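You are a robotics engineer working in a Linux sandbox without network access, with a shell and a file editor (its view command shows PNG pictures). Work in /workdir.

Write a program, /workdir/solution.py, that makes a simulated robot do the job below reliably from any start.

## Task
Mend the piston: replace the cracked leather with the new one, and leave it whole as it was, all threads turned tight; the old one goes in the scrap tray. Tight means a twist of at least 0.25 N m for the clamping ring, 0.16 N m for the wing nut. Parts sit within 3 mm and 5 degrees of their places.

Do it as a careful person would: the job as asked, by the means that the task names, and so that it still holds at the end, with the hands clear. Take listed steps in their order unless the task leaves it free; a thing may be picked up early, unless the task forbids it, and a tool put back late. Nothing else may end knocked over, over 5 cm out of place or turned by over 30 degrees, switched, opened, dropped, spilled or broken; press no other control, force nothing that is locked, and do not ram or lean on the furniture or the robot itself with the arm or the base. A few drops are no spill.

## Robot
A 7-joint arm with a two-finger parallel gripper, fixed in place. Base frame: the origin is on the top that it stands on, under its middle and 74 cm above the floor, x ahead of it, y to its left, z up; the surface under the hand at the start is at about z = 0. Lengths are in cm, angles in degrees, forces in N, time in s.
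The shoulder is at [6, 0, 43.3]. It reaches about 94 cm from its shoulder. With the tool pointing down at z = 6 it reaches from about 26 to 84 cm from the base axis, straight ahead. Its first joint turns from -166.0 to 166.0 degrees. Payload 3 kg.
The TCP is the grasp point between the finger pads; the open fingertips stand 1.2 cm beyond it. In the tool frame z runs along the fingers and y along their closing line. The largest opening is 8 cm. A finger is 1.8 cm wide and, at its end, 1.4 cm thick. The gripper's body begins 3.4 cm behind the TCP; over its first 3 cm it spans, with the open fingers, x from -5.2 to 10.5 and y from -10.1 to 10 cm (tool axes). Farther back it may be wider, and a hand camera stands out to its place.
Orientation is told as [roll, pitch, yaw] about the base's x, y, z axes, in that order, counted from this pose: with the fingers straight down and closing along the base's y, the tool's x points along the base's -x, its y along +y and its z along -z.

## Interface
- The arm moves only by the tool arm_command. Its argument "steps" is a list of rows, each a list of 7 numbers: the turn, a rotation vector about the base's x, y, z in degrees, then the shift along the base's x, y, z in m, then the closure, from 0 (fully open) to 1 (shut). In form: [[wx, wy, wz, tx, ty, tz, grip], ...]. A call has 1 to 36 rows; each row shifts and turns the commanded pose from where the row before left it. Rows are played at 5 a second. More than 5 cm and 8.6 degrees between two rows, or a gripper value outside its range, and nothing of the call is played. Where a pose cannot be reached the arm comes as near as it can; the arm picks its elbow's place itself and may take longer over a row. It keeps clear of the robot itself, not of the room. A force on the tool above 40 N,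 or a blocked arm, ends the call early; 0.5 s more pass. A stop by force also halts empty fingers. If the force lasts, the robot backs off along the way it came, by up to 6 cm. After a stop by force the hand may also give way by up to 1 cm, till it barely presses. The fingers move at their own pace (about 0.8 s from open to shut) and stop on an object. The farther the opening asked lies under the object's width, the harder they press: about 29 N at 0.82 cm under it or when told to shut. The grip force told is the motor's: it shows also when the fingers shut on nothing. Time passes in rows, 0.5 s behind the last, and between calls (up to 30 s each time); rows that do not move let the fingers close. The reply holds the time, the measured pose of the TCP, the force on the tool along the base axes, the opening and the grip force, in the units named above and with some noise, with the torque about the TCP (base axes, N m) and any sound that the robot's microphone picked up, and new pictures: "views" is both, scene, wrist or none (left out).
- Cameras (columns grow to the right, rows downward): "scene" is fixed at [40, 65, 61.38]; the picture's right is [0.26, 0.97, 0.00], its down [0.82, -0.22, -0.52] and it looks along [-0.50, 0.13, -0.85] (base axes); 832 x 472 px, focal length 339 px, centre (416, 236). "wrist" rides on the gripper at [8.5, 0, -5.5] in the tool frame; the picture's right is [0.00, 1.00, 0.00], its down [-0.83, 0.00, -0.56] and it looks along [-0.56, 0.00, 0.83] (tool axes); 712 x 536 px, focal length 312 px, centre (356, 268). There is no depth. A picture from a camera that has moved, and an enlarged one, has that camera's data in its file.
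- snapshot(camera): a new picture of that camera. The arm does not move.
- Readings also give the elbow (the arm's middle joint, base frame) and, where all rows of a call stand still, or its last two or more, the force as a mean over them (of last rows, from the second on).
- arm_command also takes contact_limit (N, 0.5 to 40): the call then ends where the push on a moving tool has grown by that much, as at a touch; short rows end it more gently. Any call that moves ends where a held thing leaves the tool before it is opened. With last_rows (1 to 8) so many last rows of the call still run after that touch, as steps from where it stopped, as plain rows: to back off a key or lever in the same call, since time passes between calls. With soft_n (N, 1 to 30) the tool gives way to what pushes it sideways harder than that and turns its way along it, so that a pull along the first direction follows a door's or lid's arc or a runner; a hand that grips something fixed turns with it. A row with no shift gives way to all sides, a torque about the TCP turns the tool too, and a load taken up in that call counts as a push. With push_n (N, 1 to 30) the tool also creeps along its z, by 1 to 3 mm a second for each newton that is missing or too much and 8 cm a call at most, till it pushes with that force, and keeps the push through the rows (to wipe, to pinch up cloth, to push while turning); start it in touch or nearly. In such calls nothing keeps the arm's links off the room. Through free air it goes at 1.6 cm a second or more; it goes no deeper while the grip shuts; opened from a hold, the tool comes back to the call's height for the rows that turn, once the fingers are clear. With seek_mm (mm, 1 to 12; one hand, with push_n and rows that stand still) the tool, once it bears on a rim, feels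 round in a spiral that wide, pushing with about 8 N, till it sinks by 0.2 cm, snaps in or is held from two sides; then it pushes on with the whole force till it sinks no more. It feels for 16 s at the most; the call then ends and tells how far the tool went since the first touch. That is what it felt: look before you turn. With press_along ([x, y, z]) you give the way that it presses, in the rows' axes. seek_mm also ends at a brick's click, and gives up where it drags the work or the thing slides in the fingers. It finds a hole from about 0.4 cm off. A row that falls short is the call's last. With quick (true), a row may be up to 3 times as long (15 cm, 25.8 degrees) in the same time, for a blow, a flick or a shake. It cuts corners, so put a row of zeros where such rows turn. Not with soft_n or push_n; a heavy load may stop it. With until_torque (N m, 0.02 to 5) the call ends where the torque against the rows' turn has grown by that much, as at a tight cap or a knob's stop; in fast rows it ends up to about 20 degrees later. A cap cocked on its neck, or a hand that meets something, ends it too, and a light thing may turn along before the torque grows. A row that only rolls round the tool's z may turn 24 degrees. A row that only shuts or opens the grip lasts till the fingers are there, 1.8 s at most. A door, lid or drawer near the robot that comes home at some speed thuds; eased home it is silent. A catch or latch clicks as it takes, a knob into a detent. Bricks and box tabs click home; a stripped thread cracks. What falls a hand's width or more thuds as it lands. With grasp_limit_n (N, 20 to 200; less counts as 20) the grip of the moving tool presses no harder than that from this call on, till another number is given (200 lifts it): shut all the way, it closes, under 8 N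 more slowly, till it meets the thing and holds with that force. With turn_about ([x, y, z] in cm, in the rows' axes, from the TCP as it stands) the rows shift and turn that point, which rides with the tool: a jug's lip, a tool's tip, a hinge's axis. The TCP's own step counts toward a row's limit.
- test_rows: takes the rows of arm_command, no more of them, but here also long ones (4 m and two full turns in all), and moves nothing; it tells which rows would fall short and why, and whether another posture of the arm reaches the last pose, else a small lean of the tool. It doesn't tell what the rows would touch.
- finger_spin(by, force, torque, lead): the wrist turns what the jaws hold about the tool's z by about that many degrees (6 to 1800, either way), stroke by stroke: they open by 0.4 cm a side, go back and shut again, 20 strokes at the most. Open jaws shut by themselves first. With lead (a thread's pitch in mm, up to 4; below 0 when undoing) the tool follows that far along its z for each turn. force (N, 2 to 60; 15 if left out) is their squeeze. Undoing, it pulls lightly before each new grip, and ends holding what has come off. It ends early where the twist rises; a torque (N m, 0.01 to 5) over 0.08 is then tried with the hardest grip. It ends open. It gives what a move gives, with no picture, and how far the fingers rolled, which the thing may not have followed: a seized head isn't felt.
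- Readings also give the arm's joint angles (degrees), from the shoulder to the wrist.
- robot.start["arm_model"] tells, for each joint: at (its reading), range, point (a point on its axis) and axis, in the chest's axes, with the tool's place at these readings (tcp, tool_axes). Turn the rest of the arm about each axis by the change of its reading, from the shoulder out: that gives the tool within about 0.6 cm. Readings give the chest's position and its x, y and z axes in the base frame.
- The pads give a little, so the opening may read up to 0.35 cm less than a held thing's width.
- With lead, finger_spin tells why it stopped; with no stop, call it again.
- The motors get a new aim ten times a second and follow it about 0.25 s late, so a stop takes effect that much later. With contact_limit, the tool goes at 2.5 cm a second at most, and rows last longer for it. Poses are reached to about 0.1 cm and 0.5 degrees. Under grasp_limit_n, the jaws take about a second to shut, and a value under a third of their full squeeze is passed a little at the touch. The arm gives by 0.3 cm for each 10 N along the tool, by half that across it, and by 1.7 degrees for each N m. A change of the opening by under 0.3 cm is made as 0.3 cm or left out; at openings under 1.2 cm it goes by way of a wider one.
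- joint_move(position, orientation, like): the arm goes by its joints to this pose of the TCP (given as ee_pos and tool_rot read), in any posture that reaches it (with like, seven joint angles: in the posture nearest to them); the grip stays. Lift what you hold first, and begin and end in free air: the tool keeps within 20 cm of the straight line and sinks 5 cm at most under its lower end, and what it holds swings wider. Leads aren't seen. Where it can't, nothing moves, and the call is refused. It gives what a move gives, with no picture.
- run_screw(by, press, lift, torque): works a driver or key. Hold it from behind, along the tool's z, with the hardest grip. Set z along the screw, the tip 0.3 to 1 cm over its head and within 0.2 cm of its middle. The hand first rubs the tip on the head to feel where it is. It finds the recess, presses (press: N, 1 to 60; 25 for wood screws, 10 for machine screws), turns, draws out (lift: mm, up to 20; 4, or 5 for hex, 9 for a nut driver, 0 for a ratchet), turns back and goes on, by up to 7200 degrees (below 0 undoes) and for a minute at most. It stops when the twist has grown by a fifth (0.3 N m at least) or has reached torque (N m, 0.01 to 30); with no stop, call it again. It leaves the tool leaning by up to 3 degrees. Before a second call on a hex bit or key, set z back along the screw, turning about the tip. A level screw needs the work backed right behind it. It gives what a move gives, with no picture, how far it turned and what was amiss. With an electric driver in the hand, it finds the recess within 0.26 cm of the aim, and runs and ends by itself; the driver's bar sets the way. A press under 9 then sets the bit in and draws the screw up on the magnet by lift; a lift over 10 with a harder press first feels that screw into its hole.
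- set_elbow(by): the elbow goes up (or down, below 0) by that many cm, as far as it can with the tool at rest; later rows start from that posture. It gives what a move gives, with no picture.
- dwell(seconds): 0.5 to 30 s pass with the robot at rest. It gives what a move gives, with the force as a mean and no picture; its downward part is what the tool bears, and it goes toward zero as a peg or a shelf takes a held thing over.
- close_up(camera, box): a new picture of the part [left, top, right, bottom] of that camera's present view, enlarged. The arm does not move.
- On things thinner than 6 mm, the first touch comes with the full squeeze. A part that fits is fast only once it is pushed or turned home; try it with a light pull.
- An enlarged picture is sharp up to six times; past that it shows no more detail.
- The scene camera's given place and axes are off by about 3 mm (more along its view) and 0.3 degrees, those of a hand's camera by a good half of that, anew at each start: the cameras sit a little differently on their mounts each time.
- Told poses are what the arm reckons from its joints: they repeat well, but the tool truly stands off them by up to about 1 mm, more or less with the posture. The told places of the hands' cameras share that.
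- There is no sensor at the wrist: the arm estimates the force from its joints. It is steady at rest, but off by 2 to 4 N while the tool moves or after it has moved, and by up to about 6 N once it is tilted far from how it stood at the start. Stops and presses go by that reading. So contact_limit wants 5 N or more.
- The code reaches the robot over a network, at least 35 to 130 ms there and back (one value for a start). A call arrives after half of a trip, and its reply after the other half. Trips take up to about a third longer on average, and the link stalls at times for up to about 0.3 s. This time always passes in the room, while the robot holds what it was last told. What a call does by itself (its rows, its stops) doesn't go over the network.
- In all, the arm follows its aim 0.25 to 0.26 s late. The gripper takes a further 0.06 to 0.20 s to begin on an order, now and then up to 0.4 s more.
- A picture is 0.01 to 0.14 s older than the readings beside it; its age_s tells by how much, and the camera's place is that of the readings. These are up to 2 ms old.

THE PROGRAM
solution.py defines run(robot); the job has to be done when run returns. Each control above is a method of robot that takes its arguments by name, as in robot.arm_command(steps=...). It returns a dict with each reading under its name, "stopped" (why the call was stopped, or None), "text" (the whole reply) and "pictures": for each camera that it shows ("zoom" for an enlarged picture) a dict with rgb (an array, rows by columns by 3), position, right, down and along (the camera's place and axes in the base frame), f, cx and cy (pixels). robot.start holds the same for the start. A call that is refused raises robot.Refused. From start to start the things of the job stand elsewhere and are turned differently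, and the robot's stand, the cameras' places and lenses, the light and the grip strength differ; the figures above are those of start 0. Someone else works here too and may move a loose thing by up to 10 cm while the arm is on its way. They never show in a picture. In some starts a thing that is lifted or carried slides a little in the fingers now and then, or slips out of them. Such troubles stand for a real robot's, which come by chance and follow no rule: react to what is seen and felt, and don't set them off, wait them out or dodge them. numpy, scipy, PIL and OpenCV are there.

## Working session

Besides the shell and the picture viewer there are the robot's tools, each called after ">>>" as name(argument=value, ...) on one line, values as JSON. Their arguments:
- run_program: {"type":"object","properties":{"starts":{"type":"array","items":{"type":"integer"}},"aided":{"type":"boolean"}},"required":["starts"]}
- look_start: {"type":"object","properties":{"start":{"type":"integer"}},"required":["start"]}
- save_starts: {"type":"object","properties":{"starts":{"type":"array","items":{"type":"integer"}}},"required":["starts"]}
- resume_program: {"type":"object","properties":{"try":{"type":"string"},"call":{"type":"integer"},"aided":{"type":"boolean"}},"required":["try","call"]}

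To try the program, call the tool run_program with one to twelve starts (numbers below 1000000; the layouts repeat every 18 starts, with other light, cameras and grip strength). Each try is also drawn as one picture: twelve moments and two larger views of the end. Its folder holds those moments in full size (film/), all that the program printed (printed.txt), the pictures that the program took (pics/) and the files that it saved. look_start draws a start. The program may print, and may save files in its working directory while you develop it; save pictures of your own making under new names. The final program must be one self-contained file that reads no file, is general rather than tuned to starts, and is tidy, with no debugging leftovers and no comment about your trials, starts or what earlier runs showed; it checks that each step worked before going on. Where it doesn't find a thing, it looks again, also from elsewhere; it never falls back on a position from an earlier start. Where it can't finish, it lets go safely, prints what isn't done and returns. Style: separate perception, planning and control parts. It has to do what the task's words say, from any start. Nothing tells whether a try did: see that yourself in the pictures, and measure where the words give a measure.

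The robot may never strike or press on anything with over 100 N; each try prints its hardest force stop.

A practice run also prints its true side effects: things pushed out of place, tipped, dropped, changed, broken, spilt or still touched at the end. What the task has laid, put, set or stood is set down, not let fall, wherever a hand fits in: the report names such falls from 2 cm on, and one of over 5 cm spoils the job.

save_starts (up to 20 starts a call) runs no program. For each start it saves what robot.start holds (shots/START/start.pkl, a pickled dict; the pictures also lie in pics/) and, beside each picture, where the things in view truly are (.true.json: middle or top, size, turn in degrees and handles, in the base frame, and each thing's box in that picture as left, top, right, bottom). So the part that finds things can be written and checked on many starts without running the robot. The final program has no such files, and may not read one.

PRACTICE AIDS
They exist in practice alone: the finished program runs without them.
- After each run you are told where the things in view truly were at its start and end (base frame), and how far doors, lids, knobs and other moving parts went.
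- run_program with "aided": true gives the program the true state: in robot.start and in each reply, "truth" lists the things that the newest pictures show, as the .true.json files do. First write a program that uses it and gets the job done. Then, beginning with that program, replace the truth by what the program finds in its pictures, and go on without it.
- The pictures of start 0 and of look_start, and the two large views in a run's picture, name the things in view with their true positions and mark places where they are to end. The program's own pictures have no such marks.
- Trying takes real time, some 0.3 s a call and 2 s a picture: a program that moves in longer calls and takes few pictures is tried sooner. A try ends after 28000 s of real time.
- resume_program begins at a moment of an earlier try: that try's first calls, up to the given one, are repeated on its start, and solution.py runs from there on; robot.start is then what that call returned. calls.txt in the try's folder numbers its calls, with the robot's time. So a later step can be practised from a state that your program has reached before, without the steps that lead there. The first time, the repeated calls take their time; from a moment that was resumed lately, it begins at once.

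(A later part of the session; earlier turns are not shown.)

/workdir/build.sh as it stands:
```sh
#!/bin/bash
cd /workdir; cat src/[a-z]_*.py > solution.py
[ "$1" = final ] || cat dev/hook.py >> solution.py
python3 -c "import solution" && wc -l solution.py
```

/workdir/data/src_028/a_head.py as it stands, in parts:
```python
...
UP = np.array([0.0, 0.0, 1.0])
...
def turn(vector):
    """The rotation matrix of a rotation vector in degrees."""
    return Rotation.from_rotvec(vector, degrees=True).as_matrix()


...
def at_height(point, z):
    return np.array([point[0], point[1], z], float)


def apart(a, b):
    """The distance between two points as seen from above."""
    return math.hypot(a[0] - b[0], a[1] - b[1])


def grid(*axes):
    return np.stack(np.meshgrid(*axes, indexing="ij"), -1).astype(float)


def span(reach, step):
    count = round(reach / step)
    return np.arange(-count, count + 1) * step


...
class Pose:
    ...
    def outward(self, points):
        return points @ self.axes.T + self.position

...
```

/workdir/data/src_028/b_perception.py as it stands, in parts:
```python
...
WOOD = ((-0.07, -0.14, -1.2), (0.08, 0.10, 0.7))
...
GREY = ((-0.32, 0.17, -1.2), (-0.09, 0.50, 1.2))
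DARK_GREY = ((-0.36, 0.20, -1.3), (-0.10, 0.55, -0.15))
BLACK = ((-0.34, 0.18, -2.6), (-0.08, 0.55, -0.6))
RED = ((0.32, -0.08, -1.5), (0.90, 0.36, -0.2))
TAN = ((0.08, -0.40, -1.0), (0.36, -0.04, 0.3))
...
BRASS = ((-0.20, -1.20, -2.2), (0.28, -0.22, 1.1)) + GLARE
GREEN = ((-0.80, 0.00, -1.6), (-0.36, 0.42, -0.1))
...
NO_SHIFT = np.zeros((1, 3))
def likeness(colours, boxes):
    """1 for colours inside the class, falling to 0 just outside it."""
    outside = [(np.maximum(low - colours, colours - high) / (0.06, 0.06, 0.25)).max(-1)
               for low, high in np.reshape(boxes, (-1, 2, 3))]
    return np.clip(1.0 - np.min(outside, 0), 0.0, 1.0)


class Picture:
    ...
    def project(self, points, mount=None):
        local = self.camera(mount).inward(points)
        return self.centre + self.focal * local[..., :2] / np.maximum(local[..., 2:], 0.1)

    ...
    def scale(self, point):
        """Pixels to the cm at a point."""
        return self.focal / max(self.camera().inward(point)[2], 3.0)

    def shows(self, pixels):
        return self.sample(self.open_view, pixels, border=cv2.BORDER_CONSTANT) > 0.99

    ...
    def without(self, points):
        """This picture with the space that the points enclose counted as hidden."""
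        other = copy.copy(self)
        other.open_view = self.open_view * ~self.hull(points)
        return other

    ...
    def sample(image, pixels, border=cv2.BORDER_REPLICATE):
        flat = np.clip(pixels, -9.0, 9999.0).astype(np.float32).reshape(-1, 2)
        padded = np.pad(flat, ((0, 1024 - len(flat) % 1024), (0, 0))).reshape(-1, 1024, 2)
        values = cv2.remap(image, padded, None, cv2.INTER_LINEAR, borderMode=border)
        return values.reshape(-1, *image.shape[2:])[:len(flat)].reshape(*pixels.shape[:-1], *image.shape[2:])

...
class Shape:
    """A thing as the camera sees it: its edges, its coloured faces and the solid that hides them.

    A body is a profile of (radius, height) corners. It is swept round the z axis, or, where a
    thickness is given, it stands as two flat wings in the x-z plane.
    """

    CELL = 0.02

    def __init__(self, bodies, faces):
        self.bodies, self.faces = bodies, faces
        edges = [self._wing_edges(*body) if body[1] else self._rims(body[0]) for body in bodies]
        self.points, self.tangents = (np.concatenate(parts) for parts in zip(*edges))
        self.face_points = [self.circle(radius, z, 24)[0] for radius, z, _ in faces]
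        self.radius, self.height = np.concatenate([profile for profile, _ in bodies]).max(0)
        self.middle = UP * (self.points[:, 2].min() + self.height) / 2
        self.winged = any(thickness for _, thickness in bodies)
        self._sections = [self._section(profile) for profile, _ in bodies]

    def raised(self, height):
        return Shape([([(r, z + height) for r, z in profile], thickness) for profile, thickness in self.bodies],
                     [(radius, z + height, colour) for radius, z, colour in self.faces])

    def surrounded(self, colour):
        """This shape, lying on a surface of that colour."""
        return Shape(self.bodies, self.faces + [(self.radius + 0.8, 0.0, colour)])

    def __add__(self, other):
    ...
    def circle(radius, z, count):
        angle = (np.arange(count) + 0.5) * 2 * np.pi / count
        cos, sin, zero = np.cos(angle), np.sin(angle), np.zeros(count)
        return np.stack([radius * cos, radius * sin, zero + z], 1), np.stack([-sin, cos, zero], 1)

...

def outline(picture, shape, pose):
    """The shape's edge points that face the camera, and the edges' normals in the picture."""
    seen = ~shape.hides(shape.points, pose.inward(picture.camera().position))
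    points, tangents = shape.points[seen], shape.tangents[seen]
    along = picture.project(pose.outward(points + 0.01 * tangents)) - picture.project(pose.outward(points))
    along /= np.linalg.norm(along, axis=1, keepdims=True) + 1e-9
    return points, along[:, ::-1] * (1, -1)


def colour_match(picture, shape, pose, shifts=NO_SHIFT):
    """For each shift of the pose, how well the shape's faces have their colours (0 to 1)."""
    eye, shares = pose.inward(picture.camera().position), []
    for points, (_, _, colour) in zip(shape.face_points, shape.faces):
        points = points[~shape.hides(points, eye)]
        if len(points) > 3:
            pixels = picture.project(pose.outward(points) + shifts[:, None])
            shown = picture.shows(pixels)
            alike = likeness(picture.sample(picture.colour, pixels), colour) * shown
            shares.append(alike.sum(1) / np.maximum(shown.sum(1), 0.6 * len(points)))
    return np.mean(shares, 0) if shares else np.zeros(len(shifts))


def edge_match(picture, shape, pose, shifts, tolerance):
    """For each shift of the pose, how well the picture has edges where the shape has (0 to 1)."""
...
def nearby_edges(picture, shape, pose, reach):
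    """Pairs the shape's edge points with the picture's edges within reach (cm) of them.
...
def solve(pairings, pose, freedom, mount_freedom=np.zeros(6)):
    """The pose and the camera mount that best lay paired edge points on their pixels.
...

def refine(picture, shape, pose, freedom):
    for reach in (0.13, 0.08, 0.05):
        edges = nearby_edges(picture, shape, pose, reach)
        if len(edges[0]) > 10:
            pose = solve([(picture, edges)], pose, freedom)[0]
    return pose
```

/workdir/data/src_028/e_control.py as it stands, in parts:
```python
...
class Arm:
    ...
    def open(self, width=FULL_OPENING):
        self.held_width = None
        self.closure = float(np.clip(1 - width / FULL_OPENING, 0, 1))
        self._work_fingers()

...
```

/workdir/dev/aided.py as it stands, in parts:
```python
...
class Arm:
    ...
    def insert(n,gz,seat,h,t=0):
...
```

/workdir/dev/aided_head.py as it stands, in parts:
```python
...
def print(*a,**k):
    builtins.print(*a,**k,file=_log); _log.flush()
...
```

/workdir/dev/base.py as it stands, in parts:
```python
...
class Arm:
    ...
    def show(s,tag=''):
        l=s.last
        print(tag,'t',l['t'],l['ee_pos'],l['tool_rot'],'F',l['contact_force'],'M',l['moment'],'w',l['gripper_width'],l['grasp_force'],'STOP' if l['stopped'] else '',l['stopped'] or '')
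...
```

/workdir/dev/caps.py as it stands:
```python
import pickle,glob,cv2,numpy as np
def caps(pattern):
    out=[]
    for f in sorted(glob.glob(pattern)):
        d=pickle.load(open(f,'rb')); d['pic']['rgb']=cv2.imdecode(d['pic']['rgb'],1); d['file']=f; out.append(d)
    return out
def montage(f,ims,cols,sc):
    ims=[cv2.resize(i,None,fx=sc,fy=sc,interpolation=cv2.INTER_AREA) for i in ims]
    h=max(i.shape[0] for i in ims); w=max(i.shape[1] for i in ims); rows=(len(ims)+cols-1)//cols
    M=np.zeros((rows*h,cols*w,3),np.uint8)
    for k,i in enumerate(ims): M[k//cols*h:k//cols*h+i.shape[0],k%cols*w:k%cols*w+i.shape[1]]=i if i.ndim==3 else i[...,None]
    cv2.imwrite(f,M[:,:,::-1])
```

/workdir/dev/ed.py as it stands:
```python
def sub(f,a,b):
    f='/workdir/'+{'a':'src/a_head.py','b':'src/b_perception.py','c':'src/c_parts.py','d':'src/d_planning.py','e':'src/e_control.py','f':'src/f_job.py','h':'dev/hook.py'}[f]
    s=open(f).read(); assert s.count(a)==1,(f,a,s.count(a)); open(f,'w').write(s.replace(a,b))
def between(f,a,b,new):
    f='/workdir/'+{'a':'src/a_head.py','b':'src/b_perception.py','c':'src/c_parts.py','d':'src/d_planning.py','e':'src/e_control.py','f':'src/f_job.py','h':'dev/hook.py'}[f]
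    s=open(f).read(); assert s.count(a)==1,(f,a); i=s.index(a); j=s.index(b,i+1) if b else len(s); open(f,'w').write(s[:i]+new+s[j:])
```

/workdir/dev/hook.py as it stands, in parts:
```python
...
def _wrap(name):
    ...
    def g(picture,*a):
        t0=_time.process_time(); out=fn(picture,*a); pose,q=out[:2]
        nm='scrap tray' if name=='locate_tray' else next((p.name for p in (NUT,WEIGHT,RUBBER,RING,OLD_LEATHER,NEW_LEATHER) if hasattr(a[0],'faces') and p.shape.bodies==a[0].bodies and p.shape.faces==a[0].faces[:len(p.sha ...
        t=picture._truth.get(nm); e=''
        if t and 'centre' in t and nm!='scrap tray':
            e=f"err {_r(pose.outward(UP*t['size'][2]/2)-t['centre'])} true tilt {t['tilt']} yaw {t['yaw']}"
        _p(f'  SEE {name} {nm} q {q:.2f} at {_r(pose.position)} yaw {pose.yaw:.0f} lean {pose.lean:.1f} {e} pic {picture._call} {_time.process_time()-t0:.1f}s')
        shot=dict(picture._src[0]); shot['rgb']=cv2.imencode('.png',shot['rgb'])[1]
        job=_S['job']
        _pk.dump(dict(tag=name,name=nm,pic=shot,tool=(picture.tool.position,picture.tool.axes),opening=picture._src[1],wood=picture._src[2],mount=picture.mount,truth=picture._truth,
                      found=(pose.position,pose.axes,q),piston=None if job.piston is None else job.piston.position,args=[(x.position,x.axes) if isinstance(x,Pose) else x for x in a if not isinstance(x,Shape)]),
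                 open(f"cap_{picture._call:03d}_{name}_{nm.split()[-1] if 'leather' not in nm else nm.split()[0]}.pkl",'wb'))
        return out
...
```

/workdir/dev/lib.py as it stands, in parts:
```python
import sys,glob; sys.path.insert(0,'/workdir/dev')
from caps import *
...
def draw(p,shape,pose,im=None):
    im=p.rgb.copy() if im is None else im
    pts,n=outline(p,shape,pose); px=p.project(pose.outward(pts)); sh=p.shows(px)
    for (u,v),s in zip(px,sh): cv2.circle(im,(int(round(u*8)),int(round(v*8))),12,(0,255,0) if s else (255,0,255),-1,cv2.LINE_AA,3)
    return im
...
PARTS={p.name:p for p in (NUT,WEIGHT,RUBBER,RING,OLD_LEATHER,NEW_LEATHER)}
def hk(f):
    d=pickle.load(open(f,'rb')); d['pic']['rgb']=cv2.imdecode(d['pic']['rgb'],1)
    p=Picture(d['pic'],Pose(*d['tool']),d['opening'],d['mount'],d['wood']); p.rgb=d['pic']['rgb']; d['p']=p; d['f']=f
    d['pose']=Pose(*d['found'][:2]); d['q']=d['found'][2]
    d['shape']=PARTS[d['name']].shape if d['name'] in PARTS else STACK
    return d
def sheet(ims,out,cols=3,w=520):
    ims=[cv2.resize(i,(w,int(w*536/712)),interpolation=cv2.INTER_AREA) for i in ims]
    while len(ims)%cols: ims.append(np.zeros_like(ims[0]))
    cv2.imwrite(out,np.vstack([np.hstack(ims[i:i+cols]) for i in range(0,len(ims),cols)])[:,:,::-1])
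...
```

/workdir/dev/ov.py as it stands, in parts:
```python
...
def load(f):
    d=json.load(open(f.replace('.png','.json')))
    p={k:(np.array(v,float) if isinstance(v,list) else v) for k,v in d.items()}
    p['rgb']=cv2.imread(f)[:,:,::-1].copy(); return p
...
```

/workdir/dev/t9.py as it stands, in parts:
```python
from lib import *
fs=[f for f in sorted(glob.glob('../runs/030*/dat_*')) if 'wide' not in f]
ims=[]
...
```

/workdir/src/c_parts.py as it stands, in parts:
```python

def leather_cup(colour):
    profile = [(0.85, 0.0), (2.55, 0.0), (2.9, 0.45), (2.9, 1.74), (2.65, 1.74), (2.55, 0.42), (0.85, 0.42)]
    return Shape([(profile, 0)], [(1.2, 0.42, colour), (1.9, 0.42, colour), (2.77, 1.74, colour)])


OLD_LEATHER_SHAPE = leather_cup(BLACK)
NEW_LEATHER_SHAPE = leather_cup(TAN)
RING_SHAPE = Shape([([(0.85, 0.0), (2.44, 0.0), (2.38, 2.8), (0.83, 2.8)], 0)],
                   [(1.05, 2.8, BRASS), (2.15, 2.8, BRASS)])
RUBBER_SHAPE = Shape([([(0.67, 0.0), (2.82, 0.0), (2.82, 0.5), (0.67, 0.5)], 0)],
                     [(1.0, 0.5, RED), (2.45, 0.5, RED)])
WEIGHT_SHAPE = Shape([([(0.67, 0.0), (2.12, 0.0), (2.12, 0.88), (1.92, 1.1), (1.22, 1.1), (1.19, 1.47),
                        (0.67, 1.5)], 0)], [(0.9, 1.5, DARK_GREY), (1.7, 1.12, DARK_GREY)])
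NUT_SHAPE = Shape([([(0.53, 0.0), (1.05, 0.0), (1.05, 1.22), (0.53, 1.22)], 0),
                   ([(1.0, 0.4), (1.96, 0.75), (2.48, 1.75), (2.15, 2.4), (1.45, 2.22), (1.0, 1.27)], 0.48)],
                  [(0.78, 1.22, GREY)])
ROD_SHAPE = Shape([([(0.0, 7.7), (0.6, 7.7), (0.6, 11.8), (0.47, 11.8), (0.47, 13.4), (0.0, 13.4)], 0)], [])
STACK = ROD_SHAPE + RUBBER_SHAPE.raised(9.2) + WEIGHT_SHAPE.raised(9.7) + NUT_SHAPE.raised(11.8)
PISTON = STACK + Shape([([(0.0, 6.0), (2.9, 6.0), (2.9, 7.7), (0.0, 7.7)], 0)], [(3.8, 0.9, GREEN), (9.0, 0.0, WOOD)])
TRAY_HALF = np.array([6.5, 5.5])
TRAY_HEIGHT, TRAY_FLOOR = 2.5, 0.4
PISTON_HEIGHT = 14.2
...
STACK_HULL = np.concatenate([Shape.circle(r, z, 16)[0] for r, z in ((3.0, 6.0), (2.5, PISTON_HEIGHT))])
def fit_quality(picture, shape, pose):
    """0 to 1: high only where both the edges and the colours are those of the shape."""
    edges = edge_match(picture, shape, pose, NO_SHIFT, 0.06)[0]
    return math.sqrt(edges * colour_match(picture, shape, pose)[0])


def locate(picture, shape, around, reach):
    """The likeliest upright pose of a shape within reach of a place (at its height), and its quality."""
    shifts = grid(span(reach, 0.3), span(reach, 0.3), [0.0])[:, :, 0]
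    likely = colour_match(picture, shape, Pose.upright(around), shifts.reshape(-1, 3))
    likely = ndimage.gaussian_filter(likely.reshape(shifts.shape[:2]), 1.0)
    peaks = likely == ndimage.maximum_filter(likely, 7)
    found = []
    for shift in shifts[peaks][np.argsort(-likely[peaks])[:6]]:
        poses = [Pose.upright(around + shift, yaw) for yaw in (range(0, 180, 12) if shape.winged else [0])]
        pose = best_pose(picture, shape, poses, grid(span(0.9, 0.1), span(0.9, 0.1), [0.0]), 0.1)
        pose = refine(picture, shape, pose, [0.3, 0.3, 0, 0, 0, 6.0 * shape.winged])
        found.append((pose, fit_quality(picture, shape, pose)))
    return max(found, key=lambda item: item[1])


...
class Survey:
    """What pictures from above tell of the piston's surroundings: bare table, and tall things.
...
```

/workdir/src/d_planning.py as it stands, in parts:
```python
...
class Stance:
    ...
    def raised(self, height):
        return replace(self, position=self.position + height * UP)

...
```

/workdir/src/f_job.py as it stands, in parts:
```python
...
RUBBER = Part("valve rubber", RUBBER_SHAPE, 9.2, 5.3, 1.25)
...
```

View /workdir/pics/show.png

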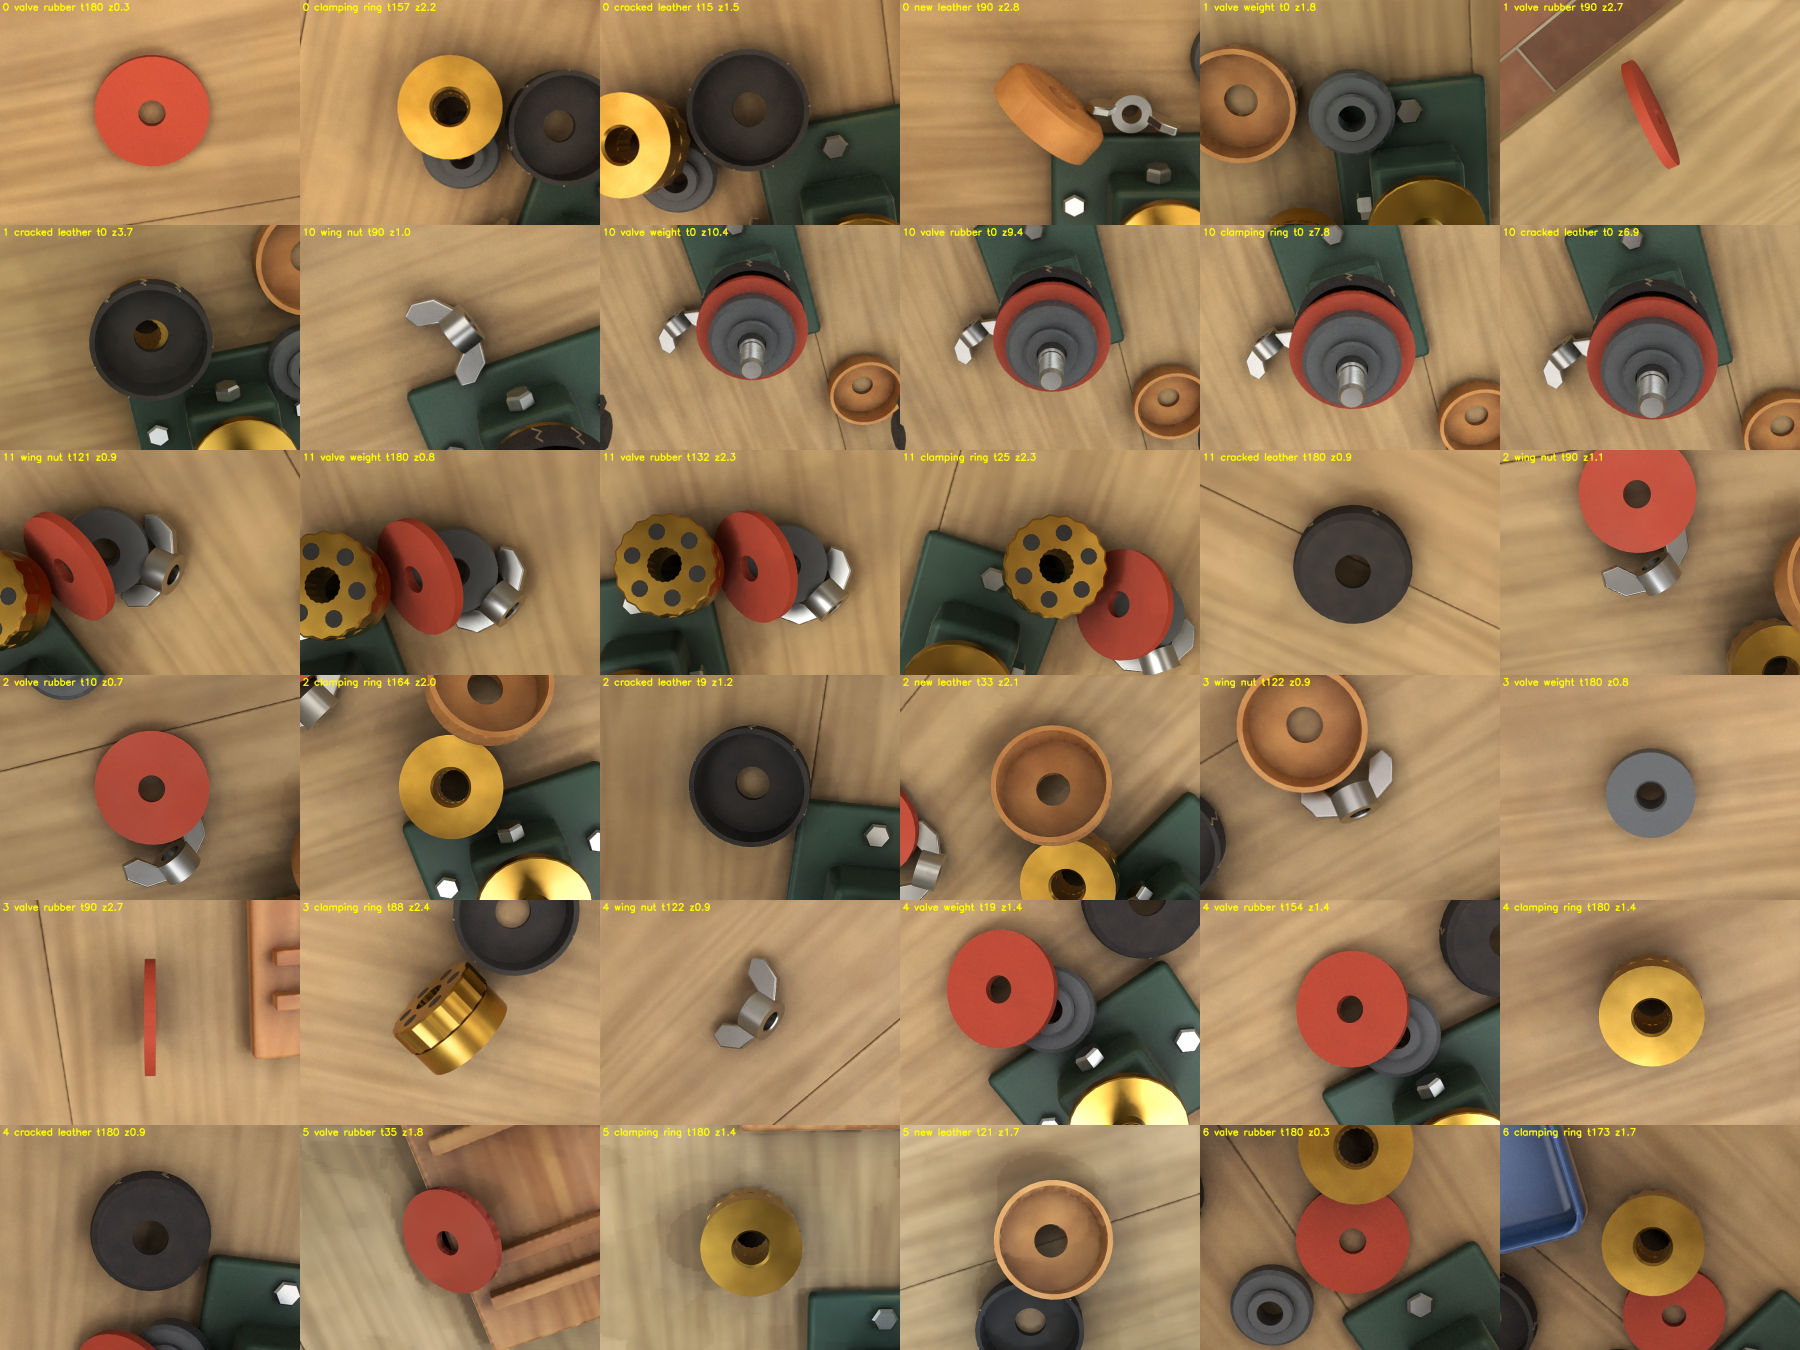

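```bash
cd /workdir && cat > /tmp/p.py <<'E'
import sys; sys.path.insert(0,'/workdir/dev')
from ed import *
sub('b','''    thickness is given, it stands as two flat wings in the x-z plane.
    """
''','''    thickness is given, it stands as two flat wings in the x-z plane. A face is points and their colour.
    """
''')
sub('b','''        self.face_points = [self.circle(radius, z, 24)[0] for radius, z, _ in faces]
''','')
sub('b','''                     [(radius, z + height, colour) for radius, z, colour in self.faces])
''','''                     [(points + height * UP, colour) for points, colour in self.faces])
''')
sub('b','''        return Shape(self.bodies, self.faces + [(self.radius + 0.8, 0.0, colour)])
''','''        return Shape(self.bodies, self.faces + [band(self.radius + 0.8, 0.0, colour)])
''')
sub('b','''def outline(picture''','''def band(radius, z, colour):
    """A face that goes round the z axis."""
    return Shape.circle(radius, z, 24)[0], colour


def outline(picture''')
sub('b','''    for points, (_, _, colour) in zip(shape.face_points, shape.faces):
''','''    for points, colour in shape.faces:
''')
between('b','def refine(picture',None,'''def refine(pictures, shape, pose, freedom):
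    for reach in (0.13, 0.08, 0.05):
        pairings = [(picture, nearby_edges(picture, shape, pose, reach)) for picture in pictures]
        if all(len(edges[0]) > 10 for _, edges in pairings):
            pose = solve(pairings, pose, freedom)[0]
    return pose
''')
import re
s=open('/workdir/src/c_parts.py').read()
s=s.replace('refine(picture,','refine([picture],')
i=s.index('def leather_cup'); j=s.index('TRAY_HALF =')
s=s[:i]+'''def leather_cup(colour):
    profile = [(0.85, 0.0), (2.55, 0.0), (2.9, 0.45), (2.9, 1.74), (2.65, 1.74), (2.55, 0.42), (0.85, 0.42)]
    return Shape([(profile, 0)], [band(1.2, 0.42, colour), band(1.9, 0.42, colour), band(2.77, 1.74, colour)])


OLD_LEATHER_SHAPE = leather_cup(BLACK)
NEW_LEATHER_SHAPE = leather_cup(TAN)
RING_SHAPE = Shape([([(0.85, 0.0), (2.44, 0.0), (2.38, 2.8), (0.83, 2.8)], 0)],
                   [band(1.05, 2.8, BRASS), band(2.15, 2.8, BRASS)])
RUBBER_SHAPE = Shape([([(0.67, 0.0), (2.82, 0.0), (2.82, 0.5), (0.67, 0.5)], 0)],
                     [band(1.0, 0.5, RED), band(2.45, 0.5, RED)])
WEIGHT_SHAPE = Shape([([(0.67, 0.0), (2.12, 0.0), (2.12, 0.88), (1.92, 1.1), (1.22, 1.1), (1.19, 1.47),
                        (0.67, 1.5)], 0)], [band(0.9, 1.5, DARK_GREY), band(1.7, 1.12, DARK_GREY)])
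NUT_SHAPE = Shape([([(0.53, 0.0), (1.05, 0.0), (1.05, 1.22), (0.53, 1.22)], 0),
                   ([(1.0, 0.4), (1.96, 0.75), (2.48, 1.75), (2.15, 2.4), (1.45, 2.22), (1.0, 1.27)], 0.48)],
                  [band(0.78, 1.22, GREY)])
ROD_SHAPE = Shape([([(0.0, 7.7), (0.6, 7.7), (0.6, 11.8), (0.47, 11.8), (0.47, 13.4), (0.0, 13.4)], 0)], [])
STACK = ROD_SHAPE + RUBBER_SHAPE.raised(9.2) + WEIGHT_SHAPE.raised(9.7) + NUT_SHAPE.raised(11.8)
PISTON = STACK + Shape([([(0.0, 6.0), (2.9, 6.0), (2.9, 7.7), (0.0, 7.7)], 0)],
                       [band(3.8, 0.9, GREEN), band(9.0, 0.0, WOOD)])
'''+s[j:]
open('/workdir/src/c_parts.py','w').write(s)
sub('h',"and p.shape.faces==a[0].faces[:len(p.shape.faces)])","and p.shape.faces[0][1]==a[0].faces[0][1])")
E
python3 /tmp/p.py && ./build.sh && cat > dev/astray.py <<'E'
from lib import *
import time
def all_round(shape):
    colour=shape.faces[0][1]; faces=[]
    for profile,thickness in shape.bodies:
        middles=[np.add(a,b)/2 for a,b in zip(profile,profile[1:]) if math.dist(a,b)>0.45]
        if thickness:
            inner=(np.array(profile)+np.mean(profile,0))/2
            faces.append((np.array([(s*r,f*thickness,z) for r,z in inner for s in (-1,1) for f in (-.5,.5)]),colour))
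        else: faces+=[band(r,z,colour) for r,z in middles]
    return Shape(shape.bodies,faces)
def colour_spots(pictures,shape,around,reach):
    cell=0.5; colour=shape.faces[0][1]
    cells=at_height(around,1.0)+grid(span(reach,cell),span(reach,cell),[0.0])[:,:,0]
    alike,seen=np.zeros((2,*cells.shape[:2]))
    for p in pictures:
        px=p.project(cells); sh=p.shows(px)
        alike+=sh*p.sample(likeness(p.colour,colour),px); seen+=sh
    alike/=np.maximum(seen,1.5)
    score=ndimage.gaussian_filter(alike,0.5*shape.radius/cell)-1.5*ndimage.gaussian_filter(alike,1.3*shape.radius/cell)
    peaks=score==ndimage.maximum_filter(score,9)
    order=np.argsort(-score[peaks])[:8]
    return cells[peaks][order],score[peaks][order]
if __name__=='__main__':
  for run in sorted(glob.glob('../runs/030*')):
    ds=[hk(f) for f in sorted(glob.glob(run+'/dat_*wide*'))]; T=ds[-1]['truth']; piston=ds[0]['piston']
    st=pickle.load(open(run+'/state.pkl','rb')); sv=Survey.__new__(Survey); sv.__dict__.update(st['survey'])
    out=[]
    for name,part in PARTS.items():
        t=T[name]; c=np.array(t['centre'])
        if not -1<c[2]<4: continue
        pics=[d['p'].without(piston+STACK_HULL) for d in ds]
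        spots,sc=colour_spots(pics,part.shape,piston,42)
        keep=[i for i,s in enumerate(spots) if all(apart(s,T[o]['centre'])>2 or apart(s,c)<2 for o in PARTS if o!=name)]
        spots,sc=spots[keep],sc[keep]
        dist=np.array([apart(s,c) for s in spots]); k=dist.argmin()
        out.append(f"{name[-7:]} #{k} d{dist[k]:.1f} {sc[k]:.2f}/{np.delete(sc,k).max():.2f}")
    print(run[-7:],' | '.join(out))
E
cd dev && time python3 astray.py
```

```text
1500 solution.py
_start0 ing nut #0 d0.4 0.20/0.16 |  weight #1 d0.7 0.23/0.24 |  rubber #0 d0.5 0.44/0.14 | ng ring #0 d0.3 0.38/0.23 | leather #0 d0.5 0.31/0.13 | leather #0 d0.3 0.36/0.15
_start1 ing nut #0 d0.2 0.27/0.18 |  weight #0 d0.2 0.30/0.14 |  rubber #0 d1.1 0.17/0.15 | ng ring #3 d0.7 0.07/0.28 | leather #0 d1.2 0.25/0.14 | leather #0 d0.1 0.38/0.16
start10 ing nut #0 d0.8 0.24/0.15 | leather #0 d0.2 0.38/0.27
start11 ing nut #0 d0.6 0.30/0.18 |  weight #2 d6.3 0.19/0.23 |  rubber #0 d0.7 0.39/0.17 | ng ring #0 d0.1 0.36/0.24 | leather #0 d0.2 0.39/0.15 | leather #0 d0.3 0.39/0.18
_start2 ing nut #0 d0.6 0.26/0.18 |  weight #0 d0.6 0.42/0.18 |  rubber #0 d0.4 0.45/0.11 | ng ring #0 d0.7 0.30/0.21 | leather #0 d0.5 0.36/0.17 | leather #0 d0.3 0.41/0.22
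_start3 ing nut #3 d0.6 0.14/0.17 |  weight #0 d0.3 0.41/0.21 |  rubber #0 d0.8 0.20/0.11 | ng ring #0 d0.5 0.43/0.21 | leather #0 d0.5 0.37/0.15 | leather #0 d0.7 0.38/0.21
_start4 ing nut #2 d0.4 0.15/0.16 |  weight #0 d1.3 0.22/0.15 |  rubber #0 d0.3 0.44/0.20 | ng ring #0 d0.5 0.35/0.22 | leather #0 d0.3 0.36/0.09
_start5 ing nut #0 d0.1 0.24/0.15 |  weight #0 d30.0 0.17/0.16 |  rubber #0 d0.2 0.31/0.10 | ng ring #0 d0.2 0.42/0.17 | leather #0 d0.8 0.38/0.18 | leather #0 d0.7 0.40/0.19
_start6 ing nut #0 d0.3 0.29/0.28 |  weight #0 d0.2 0.40/0.28 |  rubber #0 d0.3 0.43/0.19 | ng ring #0 d0.7 0.38/0.24 | leather #0 d1.0 0.33/0.27 | leather #0 d1.0 0.28/0.16
_start7 ing nut #4 d13.3 0.06/0.15 |  weight #0 d0.2 0.23/0.21 |  rubber #0 d0.1 0.44/0.13 | ng ring #0 d0.2 0.39/0.21 | leather #0 d0.7 0.38/0.15 | leather #0 d0.7 0.26/0.16
_start8 ing nut #0 d0.4 0.18/0.16 |  weight #0 d0.1 0.41/0.17 |  rubber #0 d0.3 0.42/0.16 | ng ring #0 d0.2 0.34/0.15 | leather #0 d0.1 0.39/0.11 | leather #0 d0.7 0.35/0.16
_start9 ing nut #1 d1.9 0.28/0.28 |  weight #3 d0.8 0.23/0.27 |  rubber #0 d0.5 0.45/0.16 | leather #5 d30.1 0.11/0.43
real	0m7.651s
user	0m7.439s
sys	0m0.392s
```

```bash
cd /workdir/dev && cat > astray2.py <<'E'
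from astray import *
def attitudes(shape):
    for lean in range(0,181,15):
        count=30 if shape.winged else max(round(24*math.sin(math.radians(lean))),1)
        for heading in np.arange(count)*360/count:
            yield turn(heading*UP)@turn([lean,0.0,0.0])
def evidence(pictures,shape,pose,shifts,tol):
    return sum(edge_match(p,shape,pose,shifts,tol)+0.5*colour_match(p,shape,pose,shifts) for p in pictures)/len(pictures)
def locate_astray(pictures,shape,around,verbose=False):
    colour=shape.faces[0][1]
    cells=(at_height(around,2.2)+grid(span(2,0.2),span(2,0.2),span(2,0.2))).reshape(-1,3)
    alike=sum(p.sample(cv2.GaussianBlur(likeness(p.colour,colour).astype(np.float32),(0,0),0.55*shape.radius*p.scale(around)),p.project(cells)) for p in pictures)
    middle=cells[alike.argmax()]
    shifts=grid(*[span(0.8,0.4)]*3).reshape(-1,3); rough=[]
    for axes in attitudes(shape):
        pose=Pose(middle-axes@shape.middle,axes); s=evidence(pictures,shape,pose,shifts,0.25)
        rough.append((s.max(),Pose(pose.position+shifts[s.argmax()],axes)))
    rough.sort(key=lambda r:-r[0]); shifts=grid(*[span(0.3,0.1)]*3).reshape(-1,3); found=[]
    for _,pose in rough[:14]:
        pose=Pose(pose.position+shifts[evidence(pictures,shape,pose,shifts,0.1).argmax()],pose.axes)
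        for _ in range(2): pose=refine(pictures,shape,pose,[0.3]*3+[6.0]*3)
        found.append((evidence(pictures,shape,pose,NO_SHIFT,0.04)[0],pose))
    pose=max(found,key=lambda r:r[0])[1]
    return pose,np.mean([fit_quality(p,shape,pose) for p in pictures]),middle,found
def cases():
    for run in sorted(glob.glob('../runs/030*')):
        for name,part in PARTS.items():
            ds=[hk(f) for f in sorted(glob.glob(run+'/dat_*'+name.replace(' ','-')+'*'))]
            if len(ds)<2: continue
            t=ds[-1]['truth'][name]
            if t['centre'][2]>4: continue
            yield run[-7:],part,ds,t
if __name__=='__main__':
    ims=[]; k,n=int(sys.argv[1]),int(sys.argv[2])
    for i,(run,part,ds,t) in enumerate(cases()):
        if i%n!=k: continue
        sh=all_round(part.shape); pics=[d['p'] for d in ds]; t0=time.time()
        pose,q,mid,found=locate_astray(pics,sh,np.array(t['centre'])+[0.6,-0.5,0])
        e=pose.outward(UP*t['size'][2]/2)-t['centre']; dl=pose.lean-t['tilt']
        if part is RUBBER: dl=min(abs(dl),abs(180-pose.lean-t['tilt']))
        bad=np.linalg.norm(e)>0.4 or abs(dl)>6
        print(run,part.name[-14:].ljust(14),f"t{t['tilt']:3d} lean {pose.lean:3.0f} q {q:.2f} err {np.linalg.norm(e):.2f} mid {np.linalg.norm(mid-t['centre']):.1f} {time.time()-t0:.0f}s",'BAD' if bad else '',flush=True)
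        if bad: cv2.imwrite(f'/tmp/bad_{i:02d}.png',lab(draw(pics[0],sh,pose),f"{run} {part.name} t{t['tilt']} {pose.lean:.0f}"))
E
rm -f /tmp/bad_*; export OMP_NUM_THREADS=1 OPENBLAS_NUM_THREADS=1; (python3 astray2.py 0 2 > /tmp/o0 & python3 astray2.py 1 2 > /tmp/o1; wait); sort -k2,3 /tmp/o0 /tmp/o1
```

```text
_start0 clamping ring  t157 lean 163 q 0.81 err 0.35 mid 0.4 3s 
_start1 clamping ring  t  0 lean 178 q 0.20 err 0.48 mid 1.3 3s BAD
_start2 clamping ring  t164 lean 164 q 0.84 err 0.14 mid 1.4 3s 
_start3 clamping ring  t 88 lean  89 q 0.65 err 0.07 mid 0.3 3s 
_start4 clamping ring  t180 lean 180 q 0.83 err 0.13 mid 0.3 3s 
_start5 clamping ring  t180 lean 180 q 0.84 err 0.08 mid 1.0 3s 
_start6 clamping ring  t173 lean 174 q 0.83 err 0.05 mid 1.1 3s 
_start7 clamping ring  t180 lean 179 q 0.86 err 0.05 mid 0.8 3s 
_start8 clamping ring  t  0 lean 179 q 0.74 err 0.18 mid 0.6 3s BAD
start11 clamping ring  t 25 lean 137 q 0.63 err 0.17 mid 0.7 3s BAD
_start0 new leather    t 90 lean  89 q 0.62 err 0.46 mid 0.4 3s BAD
_start1 new leather    t  0 lean   0 q 0.80 err 0.08 mid 0.5 3s 
_start2 new leather    t 33 lean  32 q 0.78 err 0.22 mid 0.5 3s 
_start3 new leather    t  0 lean   0 q 0.82 err 0.11 mid 0.3 3s 
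_start5 new leather    t 21 lean  21 q 0.81 err 0.06 mid 0.8 3s 
_start6 new leather    t180 lean 172 q 0.58 err 0.18 mid 0.8 4s BAD
_start7 new leather    t  0 lean   0 q 0.78 err 0.05 mid 0.5 3s 
_start9 new leather    t  0 lean  75 q 0.06 err 4.52 mid 3.1 2s BAD
_start0 racked leather t 15 lean 167 q 0.66 err 0.38 mid 1.3 3s BAD
_start1 racked leather t  0 lean  27 q 0.67 err 0.09 mid 0.5 3s BAD
_start2 racked leather t  9 lean   9 q 0.76 err 0.14 mid 0.6 3s 
_start3 racked leather t  0 lean   1 q 0.73 err 0.20 mid 0.4 4s 
_start4 racked leather t180 lean 179 q 0.67 err 0.16 mid 0.4 3s 
_start5 racked leather t  0 lean   1 q 0.74 err 0.20 mid 0.7 3s 
_start6 racked leather t  0 lean   1 q 0.75 err 0.12 mid 0.3 3s 
_start7 racked leather t164 lean 164 q 0.74 err 0.06 mid 1.0 4s 
_start8 racked leather t180 lean 179 q 0.64 err 0.12 mid 0.3 4s 
start11 racked leather t180 lean 179 q 0.67 err 0.16 mid 0.7 3s 
_start0 valve rubber   t180 lean 178 q 0.76 err 0.26 mid 0.1 3s 
_start1 valve rubber   t 90 lean  90 q 0.80 err 0.06 mid 0.5 3s 
_start2 valve rubber   t 10 lean  11 q 0.89 err 0.23 mid 0.2 3s 
_start3 valve rubber   t 90 lean  90 q 0.85 err 0.16 mid 0.4 3s 
_start4 valve rubber   t154 lean  26 q 0.89 err 0.17 mid 0.5 3s 
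_start5 valve rubber   t 35 lean 145 q 0.85 err 0.09 mid 0.1 3s 
_start6 valve rubber   t180 lean  15 q 0.73 err 0.18 mid 0.4 3s BAD
_start7 valve rubber   t168 lean 168 q 0.86 err 0.05 mid 0.1 3s 
_start8 valve rubber   t180 lean 179 q 0.80 err 0.03 mid 0.1 3s 
_start9 valve rubber   t162 lean  15 q 0.89 err 0.54 mid 0.8 3s BAD
start11 valve rubber   t132 lean  48 q 0.79 err 0.16 mid 0.5 3s 
_start0 valve weight   t  0 lean 138 q 0.54 err 0.93 mid 0.8 3s BAD
_start1 valve weight   t  0 lean 180 q 0.70 err 0.69 mid 1.1 3s BAD
_start2 valve weight   t  0 lean 170 q 0.72 err 0.45 mid 0.6 3s BAD
_start3 valve weight   t180 lean 158 q 0.75 err 0.22 mid 0.6 3s BAD
_start4 valve weight   t 19 lean  76 q 0.59 err 1.62 mid 1.6 3s BAD
_start6 valve weight   t  0 lean 169 q 0.72 err 0.57 mid 0.6 3s BAD
_start7 valve weight   t  0 lean  94 q 0.54 err 0.52 mid 0.9 3s BAD
_start8 valve weight   t180 lean 159 q 0.75 err 0.13 mid 0.4 3s BAD
_start9 valve weight   t180 lean 177 q 0.75 err 0.38 mid 1.1 3s 
start11 valve weight   t180 lean 106 q 0.56 err 1.58 mid 1.9 3s BAD
_start0 wing nut       t  0 lean 159 q 0.58 err 1.04 mid 0.5 4s BAD
_start1 wing nut       t  0 lean  17 q 0.52 err 0.09 mid 0.2 4s BAD
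_start2 wing nut       t 90 lean  90 q 0.53 err 0.31 mid 0.9 4s 
_start3 wing nut       t122 lean 123 q 0.54 err 0.10 mid 0.9 4s 
_start4 wing nut       t122 lean 119 q 0.59 err 0.13 mid 0.5 4s 
_start5 wing nut       t  0 lean   1 q 0.49 err 0.13 mid 0.2 4s 
_start6 wing nut       t  0 lean  13 q 0.60 err 0.07 mid 0.2 4s BAD
_start7 wing nut       t122 lean 102 q 0.49 err 4.47 mid 4.0 4s BAD
_start8 wing nut       t 90 lean 115 q 0.44 err 4.55 mid 3.0 4s BAD
_start9 wing nut       t122 lean 102 q 0.62 err 1.74 mid 2.3 4s BAD
start10 wing nut       t 90 lean  90 q 0.61 err 0.13 mid 0.5 4s 
start11 wing nut       t121 lean  84 q 0.58 err 2.50 mid 1.6 4s BAD
```

```bash
cd /workdir/dev && cat > bad.py <<'E'
from lib import *
sheet([cv2.imread(f) for f in sorted(glob.glob('/tmp/bad_*'))][:30],'../pics/show.png',6,300)
E
python3 bad.py
```

```text
(no output)
```

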